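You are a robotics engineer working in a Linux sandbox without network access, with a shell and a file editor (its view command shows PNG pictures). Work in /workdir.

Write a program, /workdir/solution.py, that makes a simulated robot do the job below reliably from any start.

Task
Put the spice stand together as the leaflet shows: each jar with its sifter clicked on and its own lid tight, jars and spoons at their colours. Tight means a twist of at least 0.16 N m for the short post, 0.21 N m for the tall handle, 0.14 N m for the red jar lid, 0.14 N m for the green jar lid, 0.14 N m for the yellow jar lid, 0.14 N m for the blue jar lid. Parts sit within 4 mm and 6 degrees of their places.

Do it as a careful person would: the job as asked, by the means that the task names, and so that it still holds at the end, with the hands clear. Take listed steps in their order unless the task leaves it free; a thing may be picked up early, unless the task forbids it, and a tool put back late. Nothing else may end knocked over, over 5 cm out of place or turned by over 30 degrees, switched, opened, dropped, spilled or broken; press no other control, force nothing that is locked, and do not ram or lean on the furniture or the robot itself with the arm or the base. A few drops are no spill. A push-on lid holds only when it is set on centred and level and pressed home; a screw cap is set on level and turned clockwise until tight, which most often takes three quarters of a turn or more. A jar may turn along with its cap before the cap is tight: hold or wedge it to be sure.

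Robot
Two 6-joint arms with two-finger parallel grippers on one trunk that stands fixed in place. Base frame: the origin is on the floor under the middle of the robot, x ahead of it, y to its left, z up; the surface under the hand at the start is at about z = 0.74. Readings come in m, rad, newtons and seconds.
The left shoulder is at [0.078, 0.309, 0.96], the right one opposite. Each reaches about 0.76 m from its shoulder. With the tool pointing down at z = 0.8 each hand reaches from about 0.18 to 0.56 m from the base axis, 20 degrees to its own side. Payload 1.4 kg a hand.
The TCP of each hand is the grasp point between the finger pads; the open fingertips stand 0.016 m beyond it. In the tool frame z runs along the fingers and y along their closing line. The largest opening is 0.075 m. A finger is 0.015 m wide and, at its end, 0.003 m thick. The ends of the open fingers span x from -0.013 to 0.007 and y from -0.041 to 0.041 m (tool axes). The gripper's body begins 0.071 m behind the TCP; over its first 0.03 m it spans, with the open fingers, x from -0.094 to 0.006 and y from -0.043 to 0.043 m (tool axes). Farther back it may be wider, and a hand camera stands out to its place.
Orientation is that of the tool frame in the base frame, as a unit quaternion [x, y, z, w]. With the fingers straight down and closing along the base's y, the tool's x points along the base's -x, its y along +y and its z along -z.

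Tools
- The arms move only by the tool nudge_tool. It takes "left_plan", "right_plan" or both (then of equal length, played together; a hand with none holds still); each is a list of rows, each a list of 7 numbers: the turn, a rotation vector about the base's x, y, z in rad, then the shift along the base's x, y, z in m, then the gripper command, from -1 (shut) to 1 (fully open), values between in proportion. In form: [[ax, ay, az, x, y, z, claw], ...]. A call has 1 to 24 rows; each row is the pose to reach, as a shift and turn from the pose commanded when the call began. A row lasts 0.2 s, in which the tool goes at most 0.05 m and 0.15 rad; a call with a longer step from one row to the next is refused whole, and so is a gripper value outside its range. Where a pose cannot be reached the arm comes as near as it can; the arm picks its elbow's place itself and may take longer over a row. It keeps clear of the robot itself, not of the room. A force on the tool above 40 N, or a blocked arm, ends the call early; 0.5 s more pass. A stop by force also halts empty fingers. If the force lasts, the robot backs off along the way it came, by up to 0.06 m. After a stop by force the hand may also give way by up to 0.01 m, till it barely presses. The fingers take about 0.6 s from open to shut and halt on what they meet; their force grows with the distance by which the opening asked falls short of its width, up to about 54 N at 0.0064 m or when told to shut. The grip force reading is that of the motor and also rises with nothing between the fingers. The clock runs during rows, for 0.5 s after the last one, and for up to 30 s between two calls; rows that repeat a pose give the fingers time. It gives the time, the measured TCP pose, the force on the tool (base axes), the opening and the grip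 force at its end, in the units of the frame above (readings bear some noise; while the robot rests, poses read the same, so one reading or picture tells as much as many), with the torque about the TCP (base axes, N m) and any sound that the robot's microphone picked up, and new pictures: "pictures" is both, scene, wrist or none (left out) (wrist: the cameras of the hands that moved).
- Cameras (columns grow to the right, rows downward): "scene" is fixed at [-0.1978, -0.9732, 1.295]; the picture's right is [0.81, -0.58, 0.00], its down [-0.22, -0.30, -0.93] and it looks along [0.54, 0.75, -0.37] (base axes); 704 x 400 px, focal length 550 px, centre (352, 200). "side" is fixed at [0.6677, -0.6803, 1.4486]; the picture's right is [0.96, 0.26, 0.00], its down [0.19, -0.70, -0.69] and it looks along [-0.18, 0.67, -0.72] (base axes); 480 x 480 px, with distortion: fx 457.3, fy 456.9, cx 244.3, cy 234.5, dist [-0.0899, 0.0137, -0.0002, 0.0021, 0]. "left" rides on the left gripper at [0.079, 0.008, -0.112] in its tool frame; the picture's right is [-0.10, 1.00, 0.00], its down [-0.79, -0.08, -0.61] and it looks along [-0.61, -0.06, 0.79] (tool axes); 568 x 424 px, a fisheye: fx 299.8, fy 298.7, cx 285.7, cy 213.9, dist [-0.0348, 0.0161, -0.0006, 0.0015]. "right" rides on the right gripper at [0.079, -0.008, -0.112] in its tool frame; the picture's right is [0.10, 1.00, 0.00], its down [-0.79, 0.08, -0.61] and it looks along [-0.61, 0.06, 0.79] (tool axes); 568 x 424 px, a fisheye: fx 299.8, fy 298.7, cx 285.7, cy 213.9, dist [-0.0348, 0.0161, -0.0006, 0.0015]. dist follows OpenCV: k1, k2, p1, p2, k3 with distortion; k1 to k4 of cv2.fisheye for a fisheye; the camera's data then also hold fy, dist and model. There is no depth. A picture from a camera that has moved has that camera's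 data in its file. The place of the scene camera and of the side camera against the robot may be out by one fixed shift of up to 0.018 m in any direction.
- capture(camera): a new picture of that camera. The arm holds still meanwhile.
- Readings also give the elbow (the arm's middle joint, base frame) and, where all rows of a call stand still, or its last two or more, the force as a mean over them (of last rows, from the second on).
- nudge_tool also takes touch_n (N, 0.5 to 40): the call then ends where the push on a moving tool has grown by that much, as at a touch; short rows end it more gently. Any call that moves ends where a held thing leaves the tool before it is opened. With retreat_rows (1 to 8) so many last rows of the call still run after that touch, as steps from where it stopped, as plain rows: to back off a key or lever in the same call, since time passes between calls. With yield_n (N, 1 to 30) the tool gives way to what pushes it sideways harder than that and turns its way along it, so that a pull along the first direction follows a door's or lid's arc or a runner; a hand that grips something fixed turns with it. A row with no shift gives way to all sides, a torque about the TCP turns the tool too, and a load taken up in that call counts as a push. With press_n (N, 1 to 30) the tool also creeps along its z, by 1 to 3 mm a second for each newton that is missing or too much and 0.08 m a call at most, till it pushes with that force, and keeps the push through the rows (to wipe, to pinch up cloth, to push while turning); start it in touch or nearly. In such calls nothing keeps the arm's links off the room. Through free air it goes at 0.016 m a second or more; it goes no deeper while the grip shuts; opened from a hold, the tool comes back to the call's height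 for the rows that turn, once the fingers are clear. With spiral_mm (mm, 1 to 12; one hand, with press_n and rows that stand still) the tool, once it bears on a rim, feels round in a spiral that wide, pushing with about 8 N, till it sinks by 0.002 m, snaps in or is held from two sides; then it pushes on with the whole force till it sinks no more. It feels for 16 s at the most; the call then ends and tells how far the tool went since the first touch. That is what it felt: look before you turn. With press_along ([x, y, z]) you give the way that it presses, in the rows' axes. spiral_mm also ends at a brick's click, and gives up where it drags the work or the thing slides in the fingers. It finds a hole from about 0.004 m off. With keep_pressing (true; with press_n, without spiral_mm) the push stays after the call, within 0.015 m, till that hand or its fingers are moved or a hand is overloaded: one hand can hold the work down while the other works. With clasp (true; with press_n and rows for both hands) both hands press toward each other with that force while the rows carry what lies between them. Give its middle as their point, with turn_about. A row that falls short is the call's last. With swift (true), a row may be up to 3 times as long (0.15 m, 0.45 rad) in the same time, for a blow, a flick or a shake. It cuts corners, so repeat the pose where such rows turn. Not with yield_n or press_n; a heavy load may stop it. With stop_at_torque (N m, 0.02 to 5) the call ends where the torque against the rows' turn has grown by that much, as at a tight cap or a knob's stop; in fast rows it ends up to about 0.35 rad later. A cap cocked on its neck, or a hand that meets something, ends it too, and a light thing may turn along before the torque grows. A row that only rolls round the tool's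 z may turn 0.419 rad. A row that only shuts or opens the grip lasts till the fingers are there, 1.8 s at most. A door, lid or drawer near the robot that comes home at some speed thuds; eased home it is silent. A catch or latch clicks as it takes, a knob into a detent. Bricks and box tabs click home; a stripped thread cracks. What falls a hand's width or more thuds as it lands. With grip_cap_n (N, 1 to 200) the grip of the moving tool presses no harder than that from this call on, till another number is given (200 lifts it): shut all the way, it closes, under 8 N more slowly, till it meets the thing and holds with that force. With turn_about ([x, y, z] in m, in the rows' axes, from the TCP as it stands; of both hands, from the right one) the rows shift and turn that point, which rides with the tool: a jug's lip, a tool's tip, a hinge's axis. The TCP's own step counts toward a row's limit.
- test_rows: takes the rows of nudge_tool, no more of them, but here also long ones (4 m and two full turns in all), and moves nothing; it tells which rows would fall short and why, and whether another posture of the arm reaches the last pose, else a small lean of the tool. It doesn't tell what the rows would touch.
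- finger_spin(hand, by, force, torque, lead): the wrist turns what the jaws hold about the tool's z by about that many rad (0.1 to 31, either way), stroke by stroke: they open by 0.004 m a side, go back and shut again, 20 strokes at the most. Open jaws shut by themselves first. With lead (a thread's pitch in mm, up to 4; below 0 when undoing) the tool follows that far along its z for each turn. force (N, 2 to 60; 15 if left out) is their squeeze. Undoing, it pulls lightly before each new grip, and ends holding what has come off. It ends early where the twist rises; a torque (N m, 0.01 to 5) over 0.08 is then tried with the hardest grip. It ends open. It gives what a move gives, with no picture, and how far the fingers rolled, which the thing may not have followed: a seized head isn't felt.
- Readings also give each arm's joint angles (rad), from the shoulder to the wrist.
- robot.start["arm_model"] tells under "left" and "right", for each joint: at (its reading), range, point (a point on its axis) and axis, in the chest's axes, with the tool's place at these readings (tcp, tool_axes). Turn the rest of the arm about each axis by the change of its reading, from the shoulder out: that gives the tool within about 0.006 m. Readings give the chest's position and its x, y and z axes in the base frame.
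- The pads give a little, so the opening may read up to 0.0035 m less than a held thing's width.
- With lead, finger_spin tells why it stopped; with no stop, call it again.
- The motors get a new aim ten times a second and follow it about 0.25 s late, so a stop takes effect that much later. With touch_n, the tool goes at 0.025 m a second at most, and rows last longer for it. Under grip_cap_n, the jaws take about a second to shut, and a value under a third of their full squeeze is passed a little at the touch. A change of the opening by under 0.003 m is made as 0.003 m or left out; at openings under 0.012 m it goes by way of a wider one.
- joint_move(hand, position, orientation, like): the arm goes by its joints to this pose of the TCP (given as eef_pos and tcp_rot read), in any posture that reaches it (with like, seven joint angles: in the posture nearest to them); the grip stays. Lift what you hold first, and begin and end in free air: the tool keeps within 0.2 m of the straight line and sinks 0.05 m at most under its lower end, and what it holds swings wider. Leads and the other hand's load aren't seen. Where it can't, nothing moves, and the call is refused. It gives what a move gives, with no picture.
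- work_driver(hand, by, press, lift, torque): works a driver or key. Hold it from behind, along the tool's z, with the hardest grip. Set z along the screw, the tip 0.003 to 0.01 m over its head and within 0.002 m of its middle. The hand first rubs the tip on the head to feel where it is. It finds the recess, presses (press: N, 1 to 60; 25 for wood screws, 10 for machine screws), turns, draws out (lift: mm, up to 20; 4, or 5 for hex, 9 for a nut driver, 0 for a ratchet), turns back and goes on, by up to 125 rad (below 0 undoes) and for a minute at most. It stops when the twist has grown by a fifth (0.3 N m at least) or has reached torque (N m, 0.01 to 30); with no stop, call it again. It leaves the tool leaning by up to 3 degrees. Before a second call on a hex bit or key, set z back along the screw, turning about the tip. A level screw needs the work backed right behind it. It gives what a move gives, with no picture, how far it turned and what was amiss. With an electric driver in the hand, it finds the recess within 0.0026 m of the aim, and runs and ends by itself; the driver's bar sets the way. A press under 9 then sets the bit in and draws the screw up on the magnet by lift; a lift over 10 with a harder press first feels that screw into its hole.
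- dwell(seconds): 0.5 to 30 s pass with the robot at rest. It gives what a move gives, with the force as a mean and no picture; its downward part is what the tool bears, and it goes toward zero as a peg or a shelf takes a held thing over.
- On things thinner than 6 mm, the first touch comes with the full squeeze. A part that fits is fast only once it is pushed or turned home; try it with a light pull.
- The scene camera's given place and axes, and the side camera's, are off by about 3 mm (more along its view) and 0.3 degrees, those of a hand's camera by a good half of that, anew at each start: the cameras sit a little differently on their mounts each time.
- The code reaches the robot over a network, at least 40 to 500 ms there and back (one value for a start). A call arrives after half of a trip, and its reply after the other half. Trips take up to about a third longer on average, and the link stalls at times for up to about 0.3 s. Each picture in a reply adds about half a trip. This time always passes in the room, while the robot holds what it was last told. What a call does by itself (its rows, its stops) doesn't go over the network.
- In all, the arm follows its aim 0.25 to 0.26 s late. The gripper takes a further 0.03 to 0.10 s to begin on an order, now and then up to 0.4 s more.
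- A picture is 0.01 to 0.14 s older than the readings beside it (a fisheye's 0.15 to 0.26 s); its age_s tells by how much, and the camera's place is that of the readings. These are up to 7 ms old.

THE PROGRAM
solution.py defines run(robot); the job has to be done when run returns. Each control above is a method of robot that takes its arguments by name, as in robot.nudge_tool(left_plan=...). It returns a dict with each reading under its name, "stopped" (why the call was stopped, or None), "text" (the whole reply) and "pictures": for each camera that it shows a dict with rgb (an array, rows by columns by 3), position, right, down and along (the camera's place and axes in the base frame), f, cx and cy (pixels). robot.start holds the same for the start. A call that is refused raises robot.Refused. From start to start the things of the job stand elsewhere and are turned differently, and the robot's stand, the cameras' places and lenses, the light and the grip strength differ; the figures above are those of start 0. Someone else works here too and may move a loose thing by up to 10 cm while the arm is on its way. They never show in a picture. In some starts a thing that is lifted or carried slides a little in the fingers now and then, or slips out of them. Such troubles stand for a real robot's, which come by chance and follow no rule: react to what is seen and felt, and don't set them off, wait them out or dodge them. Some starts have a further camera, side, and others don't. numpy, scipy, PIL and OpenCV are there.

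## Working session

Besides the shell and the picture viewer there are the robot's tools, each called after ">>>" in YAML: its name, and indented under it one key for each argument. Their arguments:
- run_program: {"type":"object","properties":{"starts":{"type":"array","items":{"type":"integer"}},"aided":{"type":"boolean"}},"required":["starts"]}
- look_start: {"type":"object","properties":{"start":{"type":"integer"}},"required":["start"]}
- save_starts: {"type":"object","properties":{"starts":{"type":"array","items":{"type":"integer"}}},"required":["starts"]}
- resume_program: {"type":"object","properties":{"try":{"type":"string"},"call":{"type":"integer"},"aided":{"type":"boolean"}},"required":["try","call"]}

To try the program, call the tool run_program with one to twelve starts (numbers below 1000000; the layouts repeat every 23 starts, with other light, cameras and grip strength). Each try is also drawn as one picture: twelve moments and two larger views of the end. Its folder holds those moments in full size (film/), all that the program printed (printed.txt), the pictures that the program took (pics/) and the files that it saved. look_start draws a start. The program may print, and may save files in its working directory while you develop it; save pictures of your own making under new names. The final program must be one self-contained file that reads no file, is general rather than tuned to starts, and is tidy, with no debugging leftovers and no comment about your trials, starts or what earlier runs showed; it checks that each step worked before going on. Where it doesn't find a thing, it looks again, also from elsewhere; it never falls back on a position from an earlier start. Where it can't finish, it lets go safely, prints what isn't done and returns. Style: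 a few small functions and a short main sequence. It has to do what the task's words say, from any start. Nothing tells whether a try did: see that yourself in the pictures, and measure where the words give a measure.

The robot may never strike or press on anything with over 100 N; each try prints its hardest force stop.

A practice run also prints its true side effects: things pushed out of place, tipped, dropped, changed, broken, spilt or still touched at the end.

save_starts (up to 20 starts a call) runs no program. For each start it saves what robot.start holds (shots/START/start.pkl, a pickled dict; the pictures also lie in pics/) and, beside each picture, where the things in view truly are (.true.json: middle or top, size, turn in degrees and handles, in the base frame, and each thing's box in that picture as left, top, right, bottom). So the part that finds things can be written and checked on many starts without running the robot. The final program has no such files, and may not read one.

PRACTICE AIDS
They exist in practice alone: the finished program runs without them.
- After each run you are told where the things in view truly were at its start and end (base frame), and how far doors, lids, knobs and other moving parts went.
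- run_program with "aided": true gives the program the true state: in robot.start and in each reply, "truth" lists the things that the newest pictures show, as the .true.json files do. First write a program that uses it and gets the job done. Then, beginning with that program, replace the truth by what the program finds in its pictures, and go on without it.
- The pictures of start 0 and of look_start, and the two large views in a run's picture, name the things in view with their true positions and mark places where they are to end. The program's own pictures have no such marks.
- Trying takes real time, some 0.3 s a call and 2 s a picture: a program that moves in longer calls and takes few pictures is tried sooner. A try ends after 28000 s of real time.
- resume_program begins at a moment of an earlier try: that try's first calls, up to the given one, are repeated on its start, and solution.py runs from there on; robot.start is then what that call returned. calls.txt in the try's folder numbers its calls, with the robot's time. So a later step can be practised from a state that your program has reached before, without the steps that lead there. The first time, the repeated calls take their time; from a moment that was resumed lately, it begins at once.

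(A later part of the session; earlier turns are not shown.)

```bash
cd /workdir && cat src/h_*
```

```text
# ---------------------------------------------------------------- joining the parts

Thread = namedtuple("Thread", "tight pitch grip press")
THREADS = {"post": Thread(0.16, 1.25 * MM, 50, 3), "handle": Thread(0.21, 1.25 * MM, 50, 3),
           "lid": Thread(0.14, 4 * MM, 60, 28)}
SUNFLOWER = polar(np.sqrt(np.arange(16)), 2.4 * np.arange(16))


class Fitter(Cell):
    """Sets parts into their seats, screws them tight and clicks them home."""

    def jostle(self, part):
        """Allows for the play of all that bears a part which has been pushed on."""
        plays = {"jar": sigma(0.3, 0, 1.2, 0), "plate": sigma(0.1, 2, 0.3, 0), "base": sigma(0, 0, 0.5, 0)}
        while part := part.holder:
            self.scene.loosen(part, plays.get(part.kind, np.zeros(6)))

    def probe(self, arm, over, spacing):
        """Dabs the held part onto its seat at one spot after another, till it goes in. Gives whether it did."""
        part = arm.load
        (rim, rest, push), foot, drift = FITS[part.kind], part.local[:3, 3], np.zeros(3)

        def spot():
            return (inv(part.place) @ part.pose)[:3, 3]

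        def bear(spots, shares):
            if arm.push(over(np.array(spots)), np.outer(shares, -push * Z), foot):
                raise Trouble(f"the {part.name} meets something")

        for aside in SUNFLOWER * spacing:
            hop = [aside + drift + (rim + rise * MM) * Z for rise in (2.5, 2.5, 1, -0.5, -2)]
            bear([spot() * [1, 1, 0] + hop[0] * Z, *hop], [0, 0, 0, 0, 0.3, 1])
            drift += 0.3 * (aside - spot()) * [1, 1, 0]
            step = 4 * MM
            while spot()[2] < rim - 1.3 * MM:
                rim, level = spot()[2], spot() * [0.5, 0.5, 0]
                bear(level + np.outer(np.linspace(rim, max(rim - step, rest - 2 * MM), 4), Z), np.ones(4))
                step = min(2 * step, 12 * MM)
            rim = spot()[2]
            if rim < rest + 2 * MM:
                return True
        return False

    def insert(self, arm):
        """Lowers the held part into its seat, and lets go of it there."""
        part = arm.load
        mouth, rest, _ = FITS[part.kind]
        tool = self.spin_for(arm, part.place @ shift(rest * Z), mouth - rest + 0.015)

        def over(spot):
            return part.place @ shift(spot) @ self.fitted(arm, tool)

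        self.descend(arm, part, lambda: over((mouth + 0.015) * Z))
        for spacing in (0.55, 0.7, 0.9, 0.7):
            arm.glide(over((mouth + 5 * MM) * Z), 0.3)
            self.check_load(arm)
            arm.settle(over((mouth + 3 * MM) * Z), part.local[:3, 3], 1.2 * MM)
            entered = self.probe(arm, over, spacing * MM)
            self.jostle(part)
            self.check_load(arm)
            arm.relax()
            if entered and (inv(part.place) @ part.pose)[2, 3] < rest + 3.5 * MM:
                break
        else:
            raise Trouble(f"the {part.name} does not enter its seat")
        rest *= part.kind != "spoon"
        yaw = about(Z, rotvec(inv(part.place) @ part.pose)[2] * (not part.round))
        self.scene.put(part, part.place @ shift(rest * Z) @ yaw, part.holder, sigma(1.5, 6, 0.8, 1.5))
        part.seated = True
        self.let_go(arm, arm.width)
        self.confirm(arm, part, rest)

    def confirm(self, arm, part, height=0):
        """Makes sure from pictures that a part sits level at this height over its seat."""
        seen = self.look(arm, part)
        for arm, tool in self.planner.vantages(part, 3) if seen < 0.5 else []:
            self.travel(arm, tool)
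            if (seen := self.look(arm, part)) < 0.5:
                self.jostle(part)
                self.scene.loosen(part, sigma(4, 30, 2, 4))
                seen = self.look(arm, part)
            if seen >= 0.5:
                break
        miss = inv(part.seat @ shift(height * Z)) @ part.local
        if seen < 0.5 or norm(miss[:2, 3]) > 4 * MM or abs(miss[2, 3]) > 2.5 * MM or miss[2, 2] < np.cos(6 * DEG):
            part.seated, part.lost = False, seen < 0.5
            raise Trouble(f"the {part.name} does not sit in its place")

    def wind(self, arm, part, tool, span):
        """Turns the gripped part clockwise by up to this angle. Gives the angle reached, and whether the part has
        stood up to the torque that makes it tight."""
        tight, pitch, _, press = THREADS[part.kind]
        angles = np.arange(0, span + 8 * DEG, 0.5 * DEG)
        sinks = np.minimum(angles * pitch / (2 * np.pi), max((part.local - part.seat)[2, 3], 0))
        path = part.pose @ shift(np.outer(-sinks, Z)) @ about(Z, -angles) @ tool
        point, end = apply(inv(tool), tool[2, 3] * Z), len(path) - 16

        def reached():
            return norm(rotvec(inv(path) @ arm.pose)).argmin()

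        def holds():
            for _ in range(2):
                if arm.push(path[[min(reached() + 5, len(path) - 1)]], -press * Z, point):
                    raise Trouble(f"the {part.name} cannot be turned")
                if arm.moment(part.middle) < 0.6 * tight + 0.05:
                    return False
            return arm.moment(part.middle) > tight + 0.1

        firm = holds()
        for _ in range(8):
            if firm or reached() > end - 12:
                break
            stopped = arm.push(path[reached():end + 1:14][:22], -press * Z, point, stop_at_torque=0.13)
            firm = (stopped or arm.moment(part.middle) > tight) and holds()
        part.local = part.local @ shift(-sinks[reached()] * Z)
        return angles[reached()], firm

    def screw(self, part):
        """Turns a part clockwise, stroke by stroke, till it is tight. A lid is pressed down hard meanwhile,
        so that its jar stays put."""
        arm, tool, width, span, cost = self.planner.stroke(part)
        if cost == np.inf:
            raise Trouble(f"no hand can turn the {part.name}")
        self.reach_for(arm, part, tool, width)
        opening, thread = arm.opening, THREADS[part.kind]
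        for _ in range(int((FITS[part.kind].rest / thread.pitch + 1.5) * 2 * np.pi / span) + 3):
            arm.settle(part.pose @ tool, within=1.3 * MM)
            arm.jaws(0, thread.grip)
            if abs(arm.gap - width) > 4.5 * MM:
                raise Trouble(f"the {part.name} is not gripped well")
            angle, firm = self.wind(arm, part, tool, span)
            arm.relax()
            arm.jaws(opening)
            self.scene.loosen(part, sigma(0.3, 0, 0.1, 0.7))
            self.jostle(part)
            if firm:
                self.let_go(arm, width)
                return self.confirm(arm, part)
            back = np.linspace(-angle, 0, int(angle / (7 * DEG)) + 2)
            arm.drive([arm.reading(T) for T in part.pose @ about(Z, back) @ tool], 1)
            self.look(arm, part)
        part.seated = False
        raise Trouble(f"the {part.name} does not get tight")

    def click(self, part):
        """Presses on a sifter with the shut fingertips, harder and harder, till it is heard to snap home."""
        arm, tool, _, _, cost = self.planner.stroke(part, "press", [0])
        if cost == np.inf:
            raise Trouble(f"no hand can press on the {part.name}")
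        arm.jaws(0, GRIPS["press"][3])
        self.descend(arm, part, lambda: part.pose @ shift(0.02 * Z) @ tool)
        arm.settle(part.pose @ shift(0.004 * Z) @ tool, 16 * MM * Z, 1.3 * MM)
        snaps = arm.snaps
        for force in (3, 14, 22, 28, 33, 37):
            if arm.push([part.pose @ tool], -force * Z, 16 * MM * Z) or arm.snaps > snaps:
                break
        arm.relax()
        arm.glide(shift(0.03 * Z) @ arm.pose)
        arm.jaws(OPEN)
        if arm.snaps == snaps:
            part.seated = False
            raise Trouble(f"the {part.name} does not click")
        self.scene.put(part, part.place, part.holder, sigma(1, 0, 0.3, 1))
        self.confirm(arm, part)


# ---------------------------------------------------------------- the job

class Job(Fitter):
    """Follows the leaflet part by part, and starts a part anew where something goes wrong."""

    def next_move(self, part):
        """The next move that brings a part nearer to its seat, and whether it ends there."""
        mouth, rest, _ = FITS[part.kind]
        for yaws in self.planner.facings() if part.kind == "plate" else [[0]]:
            seats = [shift(part.seat[:3, 3]) @ about(Z, yaw) for yaw in yaws]
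            goals = [part.holder.pose @ seat @ shift(rest * Z) for seat in seats]
            if move := self.planner.next_move(part, goals, mouth - rest + 0.015):
                for seat, goal in zip(seats, goals):
                    if move.goal is goal:
                        part.seat = seat
                        return move, True
                return move, False
        raise Trouble(f"no hand can bring the {part.name} to its place")

    def fetch(self, part):
        """Gets a part into a hand that can seat it, clearing the way and changing the grip as needed."""
        for _ in range(8):
            if self.stale or not (part.found and part.holder.found):
                self.search()
            if not (part.found and part.holder.found):
                raise Trouble(f"the {part.name} or its place is not in sight")
            move, last = self.next_move(part)
            self.pick(move)
            if last:
                return move.arm
            self.set_down(move.arm, move.goal)
        raise Trouble(f"the {part.name} gets no nearer to its place")

    def mount(self, part):
        if not part.seated:
            self.insert(self.fetch(part))
        if self.stale:
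            self.search()
        if part.kind in THREADS:
            self.screw(part)
        elif part.kind == "sifter":
            self.click(part)
        part.done = True

    def free(self, arm):
        """Gets a hand out of touch with everything."""
        arm.reset()
        arm.bias *= 0
        if arm.load and arm.gap < arm.width - 5 * MM:
            arm.load.lost, arm.load, self.stale = True, None, True
        if not arm.load and arm.opening == 0:
            arm.jaws(min(arm.gap + 2 * PLAY, OPEN))
        for _ in range(4):
            if self.planner.gap(arm, arm.true(arm.q)[None], arm.gap)[0] < 0.012:
                arm.glide(shift(0.02 * Z) @ arm.pose if arm.load else arm.pose @ shift(-0.02 * Z), 0.3)

    def recover(self):
        """Frees the hands, finds what has moved, and puts down what is held."""
        for arm in self.arms:
            self.free(arm)
        if self.stale:
            self.search()
        for arm in self.arms:
            if arm.load:
                spots = self.planner.spots(arm.load, [(self.scene.base.middle, 0.1)], 8)
                spots.insert(0 if arm.origin[2, 3] < TABLE + 0.03 else len(spots), arm.origin)
                self.set_down(arm, min(spots, key=lambda spot: self.spins(arm, spot, 0.03)[1].min() // 3))
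        self.upset = False

    def attempt(self, step, *parts):
        """Tries a step several times, each time in a somewhat different way."""
        self.suspects = set()
        for k in range(7):
            self.planner.whim = 0.5 * k
            try:
                if self.upset:
                    self.recover()
                return step(*parts)
            except (Trouble, self.robot.Refused) as trouble:
                print(trouble)
                self.upset = True
        return None

    def ready(self, part):
        """Whether all that has to come before a part is done."""
        before = [other for step in self.scene.steps for other in step if other.holder is part.holder]
        return (part.holder.done or part.holder is self.scene.base) and all(
            other.done for other in before[:before.index(part)] if other.kind in ("plate", "sifter"))

    def ease(self, part):
        """How hard it is to take a part as things lie; the easiest goes first."""
        return self.planner.holds(part, part.pose).min() if part.found else np.inf

    def park(self):
        for arm in self.arms:
            arm.opening = OPEN
            self.travel(arm, lookout(arm, *PARK))


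def run(robot):
    job = Job(robot)
    job.attempt(job.survey)
    for step in job.scene.steps:
        waiting = [part for part in step if job.ready(part)]
        while waiting:
            waiting.sort(key=job.ease)
            job.attempt(job.mount, waiting.pop(0))
    job.attempt(job.park)
    missing = [part.name for step in job.scene.steps for part in step if not part.done]
    print("Not done: " + ", ".join(missing) if missing else "The spice stand is put together.")
```

```bash
cd /workdir && cat src/g_* src/e_*
```

```text
# ---------------------------------------------------------------- looking and handling

PARK = (0.24, 0.34, 1.0, 0, 0, 0)       # x, y to the arm's own side, z, heading from outward, pitch, roll
LOOKOUTS = [(0.28, 0.20, 1.00, 0, 0, 0), (0.38, 0.29, 1.02, 0, 0.35, 0.5), (0.48, 0.22, 1.00, 0, 0.55, -0.4),
            (0.48, 0.08, 0.99, 0, 0.5, 0.3), (0.37, 0.03, 0.98, -0.5, 0.35, -0.3), (0.27, 0.06, 0.99, 0, 0.05, 0.9),
            (0.38, 0.16, 0.97, 1.0, 0.35, 0), (0.38, 0.16, 0.97, -0.8, 0.3, -0.6)]


def lookout(arm, x, y, z, yaw, pitch, roll):
    heading = np.arctan2(y - 0.3, x - 0.06) + yaw
    return tool_pose([x, arm.side * y, z], arm.side * heading, pitch, arm.side * roll)


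class Cell:
    """The two arms, what they know of the table, and what they can do on it."""

    def __init__(self, robot):
        self.robot, self.arms = robot, [Arm(robot, hand) for hand in ("left", "right")]
        self.scene = Scene(self.arms)
        self.planner = Planner(self.scene)
        self.core, self.tours = self.planner.hull, 0
        self.suspects, self.stale, self.upset = set(), False, False

    def tour(self):
        """Pictures of the table from both hands, each time from somewhat different places."""
        views = []
        for arm in self.arms:
            for place in [] if arm.load else LOOKOUTS:
                whim = self.planner.random.uniform(-1, 1, 6) * [0.03, 0.03, 0.01, 0.2, 0.05, 0.3] * (self.tours > 0)
                self.travel(arm, lookout(arm, *(place + whim)))
                views.append(arm.picture())
        self.tours += 1
        return views

    def survey(self):
        """Looks the table over, calibrates the arms and finds the parts."""
        scene, planner = self.scene, self.planner
        for arm in self.arms:
            arm.reset()
        views = self.tour()
        scene.calibrate(views)
        for parts in (scene.all[:10], scene.all[10:18], scene.all[18:]):
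            for part in parts:
                self.find(part, views)
            for view in views:
                scene.absorb(view)
            if not scene.known:
                raise Trouble("no part is in sight")
            planner.hull = patch(scene.known)
            self.core = patch([part for part in scene.known if part.round])
        if scene.plate.found:
            planner.taboo.append((scene.plate.middle, 0.12))

    def search(self):
        """Looks the table over again for parts that are missing or have moved."""
        views, shares = self.tour(), {}
        for view in views:
            for part, share in self.scene.absorb(view).items():
                shares[part] = max(share, shares.get(part, 0))
        self.stale = False
        for part in self.scene.known:
            part.lost = shares.get(part, 1) < 0.5 and not part.seated
        for part in self.scene.all:
            if part.lost:
                self.find(part, views)

    def find(self, part, views):
        """Finds a part in the pictures."""
        if part.kind in ("post", "handle"):
            return self.find_wooden(part, views)
        evidence, pose = self.scene.find(part, views, outside(self.planner.hull, GRID).max(-1) < 0.13, part.long)
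        self.scene.put(part, pose, self.scene.table, sigma(4, 3, 3, 3) if part.kind == "plate" else sigma(0.2, 4, 3, 0.2))
        part.lost = evidence < (0.5 if part.kind == "sifter" else 0.27)

    def find_wooden(self, part, views):
        """Wood is hard to tell from the table: looks closely at each likely place, and tries the part both ways round."""
        scene, area = self.scene, outside(self.core, GRID).max(-1) < 0.13
        attitudes = (True, False) if part.parent else (True,)
        for _ in range(4):
            _, pose = max((scene.find(part, views, area, lying) for lying in attitudes), key=lambda f: f[0])
            scene.put(part, pose, scene.table, sigma(0.2, 6, 8, 0.2))
            middle, close = shift(part.middle), []
            for arm, tool in self.planner.vantages(part, 3):
                self.travel(arm, tool)
                close.append(arm.picture())
            part.lost = True
            for view in close:
                scene.absorb(view)
            rated = [(0, pose), (0, middle @ about(Z, np.pi) @ inv(middle) @ pose)]
            for doubt in (sigma(0, 6, 8, 0), sigma(0, 2, 2, 0)):
                rated = [scene.rate(part, pose, close, doubt) for _, pose in rated]
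            scene.put(part, scene.settled(part, max(rated, key=lambda f: f[0])[1]), scene.table, sigma(0.2, 4, 3, 0.2))
            if sum(scene.absorb(view, part).get(part, 0.45) - 0.5 for view in close) > 0:
                return
            part.lost = True
            area &= norm((GRID - middle[:3, 3])[..., :2]) > 0.025

    def travel(self, arm, pose):
        """Takes a hand to a pose by a free way, with the other arm out of it."""
        for other in self.arms:
            parked = lookout(other, *PARK)
            if other.load:
                parked = frame(other.pose[:3, :3], parked[:3, 3] + 0.05 * X)
            if other is not arm and stride(other.pose, parked) > 1:
                other.drive(self.planner.way(other, other.reading(parked)))
        arm.drive(self.planner.way(arm, arm.reading(pose)))

    def look(self, arm, part):
        """Takes in a picture, and notes loose parts that seem gone. Gives the share of this part's edges that
        are where they should be."""
        if arm.load:
            self.scene.loosen(arm.load, np.r_[np.array([0.2, 1.5, 0.2]) * DEG, 1 * MM, 0.1 * MM, 1 * MM], arm.pose)
        support = self.scene.absorb(arm.picture(), part)
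        gone = {seen for seen, share in support.items() if share < 0.25 and seen.parent is self.scene.table
                and norm(seen.middle - arm.pose[:3, 3]) < (0.35 if seen.kind == "jar" else 0.15)}
        self.stale |= not gone <= self.suspects
        self.suspects |= gone
        return support.get(part, 0)

    def descend(self, arm, part, pose):
        """Comes down to the pose that the function gives, once a look from above has shown that all is as it was."""
        seen = 0
        for rise in self.planner.descent(arm, pose()):
            self.travel(arm, shift(rise * Z) @ pose())
            seen = self.check_load(arm) if arm.load else self.look(arm, part)
            if self.stale:
                raise Trouble("something has been moved")
        return seen

    def opening(self, arm, part, tool, width):
        """The widest useful opening that keeps the fingers off the neighbours."""
        others = [other for other in self.scene.known if other is not part]
        q = ik(arm.side, tool @ shift(np.outer([0, -0.02, -0.04], Z)))[0]
        for play in (0.012, 0.008):
            gaps = self.planner.part_gaps(others, *arm_balls(arm.side, q, min(width + 2 * play, OPEN)))
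            if gaps.min() > 3 * MM:
                return min(width + 2 * play, OPEN)
        return width + 2 * PLAY

    def reach_for(self, arm, part, tool, width):
        """Brings the open fingers round a part, looking at it on the way. Where the closing line slants,
        the lower finger stays near the part and over the table, and the hand moves in as the fingers close."""
        opening = self.opening(arm, part, part.pose @ tool, width)
        slant = (part.pose @ tool)[2, 1]
        aside = shift(np.clip(3 * slant, -1, 1) * ((opening - width) / 2 - PLAY) * Y)
        arm.opening = opening
        seen = self.descend(arm, part, lambda: part.pose @ tool @ aside @ shift(-0.06 * Z))
        arm.glide(part.pose @ tool @ aside @ shift(-0.02 * Z))
        if max(seen, self.look(arm, part)) < 0.45:
            part.lost, part.seated = True, False
            raise Trouble(f"the {part.name} is not where it was")
        pose = part.pose @ tool
        short = pose @ shift(-self.planner.shortfall(arm, pose, width) * Z)
        if abs(slant) < 0.15:
            arm.settle(short, within=1.3 * MM)
            return
        arm.settle(short @ aside @ shift(-0.008 * Z), within=1.3 * MM)
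        arm.glide(short @ aside, 0.1)
        self.look(arm, part)
        poses = [*between(short @ aside, short, 2), *between(short, pose, 3)]
        openings = [*np.linspace(opening, width + 2 * PLAY, 3)[1:], *np.linspace(width + 2 * PLAY, width + MM, 4)[1:]]
        arm.send(arm.aims([arm.reading(T) for T in poses], 99), openings)

    def pick(self, move):
        """Takes a part and lifts it."""
        arm, part, scene = move.arm, move.part, self.scene
        ways = grips(part.kind, part.colour)
        width, point = ways.widths[move.grip], ways.points[move.grip]
        self.reach_for(arm, part, move.tool, width)
        arm.jaws(0, GRIPS[part.kind][3])
        if not -4.5 * MM < arm.gap - width < 3 * MM:
            self.stale = True
            raise Trouble(f"the fingers missed the {part.name}")
        arm.origin, local = part.pose, inv(arm.pose) @ part.pose
        axis, point = local[:3, 2], apply(local, point)
        square = frame(turn(np.cross(axis, unit(axis * [1, 0, 1]))))
        local = shift(point * [1, 0, 1]) @ square @ shift(-point) @ local
        scene.put(part, arm.pose @ local, arm, np.r_[np.array([1, 4, 1]) * DEG, 2 * MM, 0.3 * MM, 2 * MM],
                  arm.pose @ shift(point))
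        if not part.round:
            scene.loosen(part, sigma(0, 5, 0, 0), part.pose @ shift(ways.points[move.grip]))
        arm.load, arm.width, part.seated = part, width, False
        arm.glide(shift(0.03 * Z) @ arm.pose, 0.3)
        self.check_load(arm)

    def check_load(self, arm):
        """Measures how a part sits in the fingers, and notices if it has left them."""
        part = arm.load
        if arm.gap > arm.width - 5 * MM:
            if (seen := self.look(arm, part)) >= 0.5:
                return seen
            self.scene.loosen(part, np.r_[np.array([2, 12, 2]) * DEG, 5 * MM, 0.5 * MM, 5 * MM], arm.pose)
            return self.look(arm, part)
        arm.load, part.lost, self.stale = None, True, True
        raise Trouble(f"the {part.name} has left the fingers")

    def let_go(self, arm, width):
        """Opens the fingers and draws them back."""
        arm.jaws(min(width + 2 * PLAY, OPEN))
        arm.load, arm.bias = None, arm.bias * 0
        arm.glide(arm.pose @ shift(-0.05 * Z), 0.3)

    def spins(self, arm, goal, rise):
        """The tool poses, in the goal's frame, in which the held part could be brought there, and their costs."""
        part = arm.load
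        tools = (SPINS if part.spins(goal) else about(Z, np.arange(-1, 2) * 0.1 * (goal[2, 2] > 0.7))) @ inv(part.local)
        costs = self.planner.rate(arm, part, goal @ tools, np.full(len(tools), arm.width), rise, np.inf)[0]
        return tools, np.minimum(costs, 99)

    def spin_for(self, arm, goal, rise):
        tools, costs = self.spins(arm, goal, rise)
        if costs.min() == 99:
            raise Trouble(f"the {arm.load.name} cannot be put there as it is held")
        return tools[costs.argmin()]

    @staticmethod
    def fitted(arm, tool):
        """The tool pose nearest to this one that puts the held part exactly on the goal's axis."""
        D = tool @ arm.load.local
        return about(Z, np.arctan2(D[1, 0] - D[0, 1], D[0, 0] + D[1, 1])) @ inv(arm.load.local)

    def set_down(self, arm, goal):
        """Puts the held part on the table."""
        part, scene = arm.load, self.scene
        tool = self.spin_for(arm, goal, 0.03)
        self.descend(arm, part, lambda: shift(0.03 * Z) @ goal @ self.fitted(arm, tool))
        goal = shift((scene.table.spot(goal[:3, 3]) @ part.rest(goal[2, 2] < 0.7) - goal)[2, 3] * Z) @ goal
        arm.glide(shift(0.004 * Z) @ goal @ self.fitted(arm, tool), 0.3)
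        arm.push([shift(-0.001 * Z) @ goal @ self.fitted(arm, tool)], -2.0 * Z)
        arm.relax()
        scene.put(part, scene.settled(part, part.pose), scene.table, sigma(0.2, 5, 3, 0.2))
        self.let_go(arm, arm.width)
        self.stale |= self.look(arm, part) < 0.45


# ---------------------------------------------------------------- moving an arm

STIFFNESS = np.array([80, 80, 80, 10, 10, 10.0])    # N m per rad between a joint and its aim
DRAG = np.array([4, 14, 10, 9, 8, 6]) / 1000        # rad by which a moving joint trails its aim
FLEX = 0.11 * MM                                    # by which the readings give way to each newton
OPEN = 75 * MM


class Trouble(Exception):
    """A step did not go as planned."""


def stride(A, B):
    """The way from one pose to another, in the longest rows that the robot takes."""
    return np.maximum(norm(B[..., :3, 3] - A[..., :3, 3]) / 0.045, norm(rotvec(inv(A) @ B)) / 0.135)


def between(A, B, count):
    """Poses on the straight line from A to B."""
    share = np.arange(1, count + 1)[:, None] / count
    return frame(A[:3, :3] @ turn(share * rotvec(inv(A) @ B)), A[:3, 3] + share * (B - A)[:3, 3])


class Arm:
    """One arm. Its readings q differ from the true joint angles by the calibration in error."""
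    parent = None

    def __init__(self, robot, hand):
        self.robot, self.hand, self.side = robot, hand, 1 if hand == "left" else -1
        self.error, self.lean, self.seen_at = np.zeros(30), np.zeros(6), np.full(6, 9.0)
        self.q, self.bias, self.opening, self.load = None, np.zeros(6), OPEN, None
        self.width, self.origin, self.snaps = 0, None, 0
        self.read(robot.start)
        self.aim = self.q

    def read(self, reply):
        q = np.delete(reply[self.hand + "_joint angles"], 2)
        point = fk(self.side, q)[:3, 3]
        J = jacobian(self.side, q, point)
        q = q + J.T @ np.linalg.solve(J @ J.T + 0.15 ** 2 * np.eye(3), reply[self.hand + "_eef_pos"] - point)
        if self.q is not None:
            self.lean = np.clip(self.lean + (q - self.q) / 0.004, -1, 1)
        self.q, self.gap, self.reply = q, reply[self.hand + "_finger_gap"], reply
        self.snaps += any(line.startswith("heard") and "snap" in line for line in reply["text"].splitlines())

    def fade(self, q):
        return np.exp(-norm(q - self.seen_at) / 0.4)

    def slack(self, q, lean):
        lever = jacobian(self.side, q, apply(fk(self.side, q), np.array([-0.04, 0, -0.1])))[2]
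        return np.hstack([np.eye(6), np.diag(lever), np.diag(lean), np.eye(6) * self.fade(q)])

    def true(self, q):
        return q + self.slack(q, self.lean) @ self.error[:24]

    @property
    def pose(self):
        return fk(self.side, self.true(self.q))

    def reading(self, pose):
        """The joint readings at which the tool truly has this pose."""
        q = ik(self.side, pose)[0]
        return 2 * q - self.true(q)

    def reset(self):
        """Makes the joints aim at where they are."""
        pose = fk(self.side, self.q)
        try:
            self.read(self.robot.joint_move(hand=self.hand, position=pose[:3, 3].tolist(),
                                            orientation=Rotation.from_matrix(pose[:3, :3]).as_quat().tolist(),
                                            like=np.insert(self.q, 2, 0).tolist()))
            self.aim = ik(self.side, pose)[0]
        except self.robot.Refused:
            self.aim = self.q

    def send(self, aims, openings=None, pictures="none", **options):
        """Plays the joints' aims as rows. Gives the reason for a stop, if there was one."""
        rows, last = [], self.aim
        for q, opening in zip(np.clip(aims, *LIMITS.T), openings or [self.opening] * len(aims)):
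            count = int(1.1 * stride(fk(self.side, last), fk(self.side, q)) + 1)
            rows += [[*step, 2 * opening / OPEN - 1] for step in np.linspace(last, q, count + 1)[1:]]
            last, self.opening = q, opening
        for batch in np.array_split(rows, (len(rows) + 23) // 24):
            start, poses = fk(self.side, self.aim), fk(self.side, batch[:, :6])
            plan = np.c_[rotvec(poses[:, :3, :3] @ start[:3, :3].T), (poses - start)[:, :3, 3], batch[:, 6]]
            self.read(self.robot.nudge_tool(**{self.hand + "_plan": plan.tolist()}, pictures=pictures, **options))
            if reason := self.reply["stopped"] or "out of reach" * ("out of reach" in self.reply["text"]):
                self.reset()
                return reason
            self.aim = batch[-1, :6]
        return None

    def aims(self, path, pace):
        """Aims that lead the joints along a path, ahead of them by their friction."""
        aims, last = [], self.q
        for q in path:
            lead = DRAG * np.clip((q - last) / 0.001, -1, 1)
            count = int(stride(fk(self.side, last), fk(self.side, q)) / pace + 1)
            aims += list(np.linspace(last, q, count + 1)[1:] + lead + self.bias)
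            last = q
        return aims

    def drive(self, path, pace=0.9):
        """Goes through free air along joint readings, and learns by how much it falls short."""
        aims = self.aims(path, pace)
        if self.send(aims + aims[-1:]):
            raise Trouble(f"the {self.hand} arm was stopped")
        self.bias = np.clip(self.bias + 0.4 * (path[-1] - self.q), -0.04, 0.04)

    def line(self, pose, step=0.4):
        start = self.pose
        return [self.reading(T) for T in between(start, pose, int(stride(start, pose) / step + 1))]

    def glide(self, pose, pace=0.5):
        self.drive(self.line(pose), pace)

    def settle(self, pose, point=np.zeros(3), within=0.8 * MM):
        """Glides to a pose, and tries again till a point of the tool frame stands where it should."""
        for _ in range(6):
            self.glide(pose, 0.3)
            if (miss := norm((apply(self.pose, point) - apply(pose, point)) * [1, 1, 0.4])) < within:
                break
        if miss > 5 * MM:
            raise Trouble(f"the {self.hand} hand does not get where it should")

    def push(self, poses, forces, point=np.zeros(3), pace=0.25, **options):
        """Goes through poses in touch with something, bearing on it with forces at a point of the tool frame."""
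        forces = np.broadcast_to(forces, (len(poses), 3))
        aims = self.aims([self.reading(T) for T in shift(FLEX * forces) @ poses], 99)
        aims = [q + jacobian(self.side, q, apply(pose, point)).T @ force / STIFFNESS
                for q, pose, force in zip(aims, poses, forces)]
        count = int(stride(fk(self.side, self.aim), fk(self.side, aims[0])) / pace + 1)
        return self.send([*np.linspace(self.aim, aims[0], count + 1)[1:], *aims[1:], aims[-1]], **options)

    def moment(self, axis):
        """The torque that the hand meets about an upright axis through this point."""
        force, moment = (np.array(self.reply[f"{self.hand}_{key}"]) for key in ("force", "moment"))
        return (moment + np.cross(self.pose[:3, 3] - axis, force))[2]

    def relax(self):
        """Stops bearing on anything."""
        self.send([self.q + self.bias] * 2)

    def jaws(self, opening, force=None):
        self.opening = opening
        self.send([self.aim] * 3, **({"grip_cap_n": force} if force else {}))

    def picture(self):
        self.send([self.aim], pictures="wrist")
        return View(self, self.reply["pictures"][self.hand])
```

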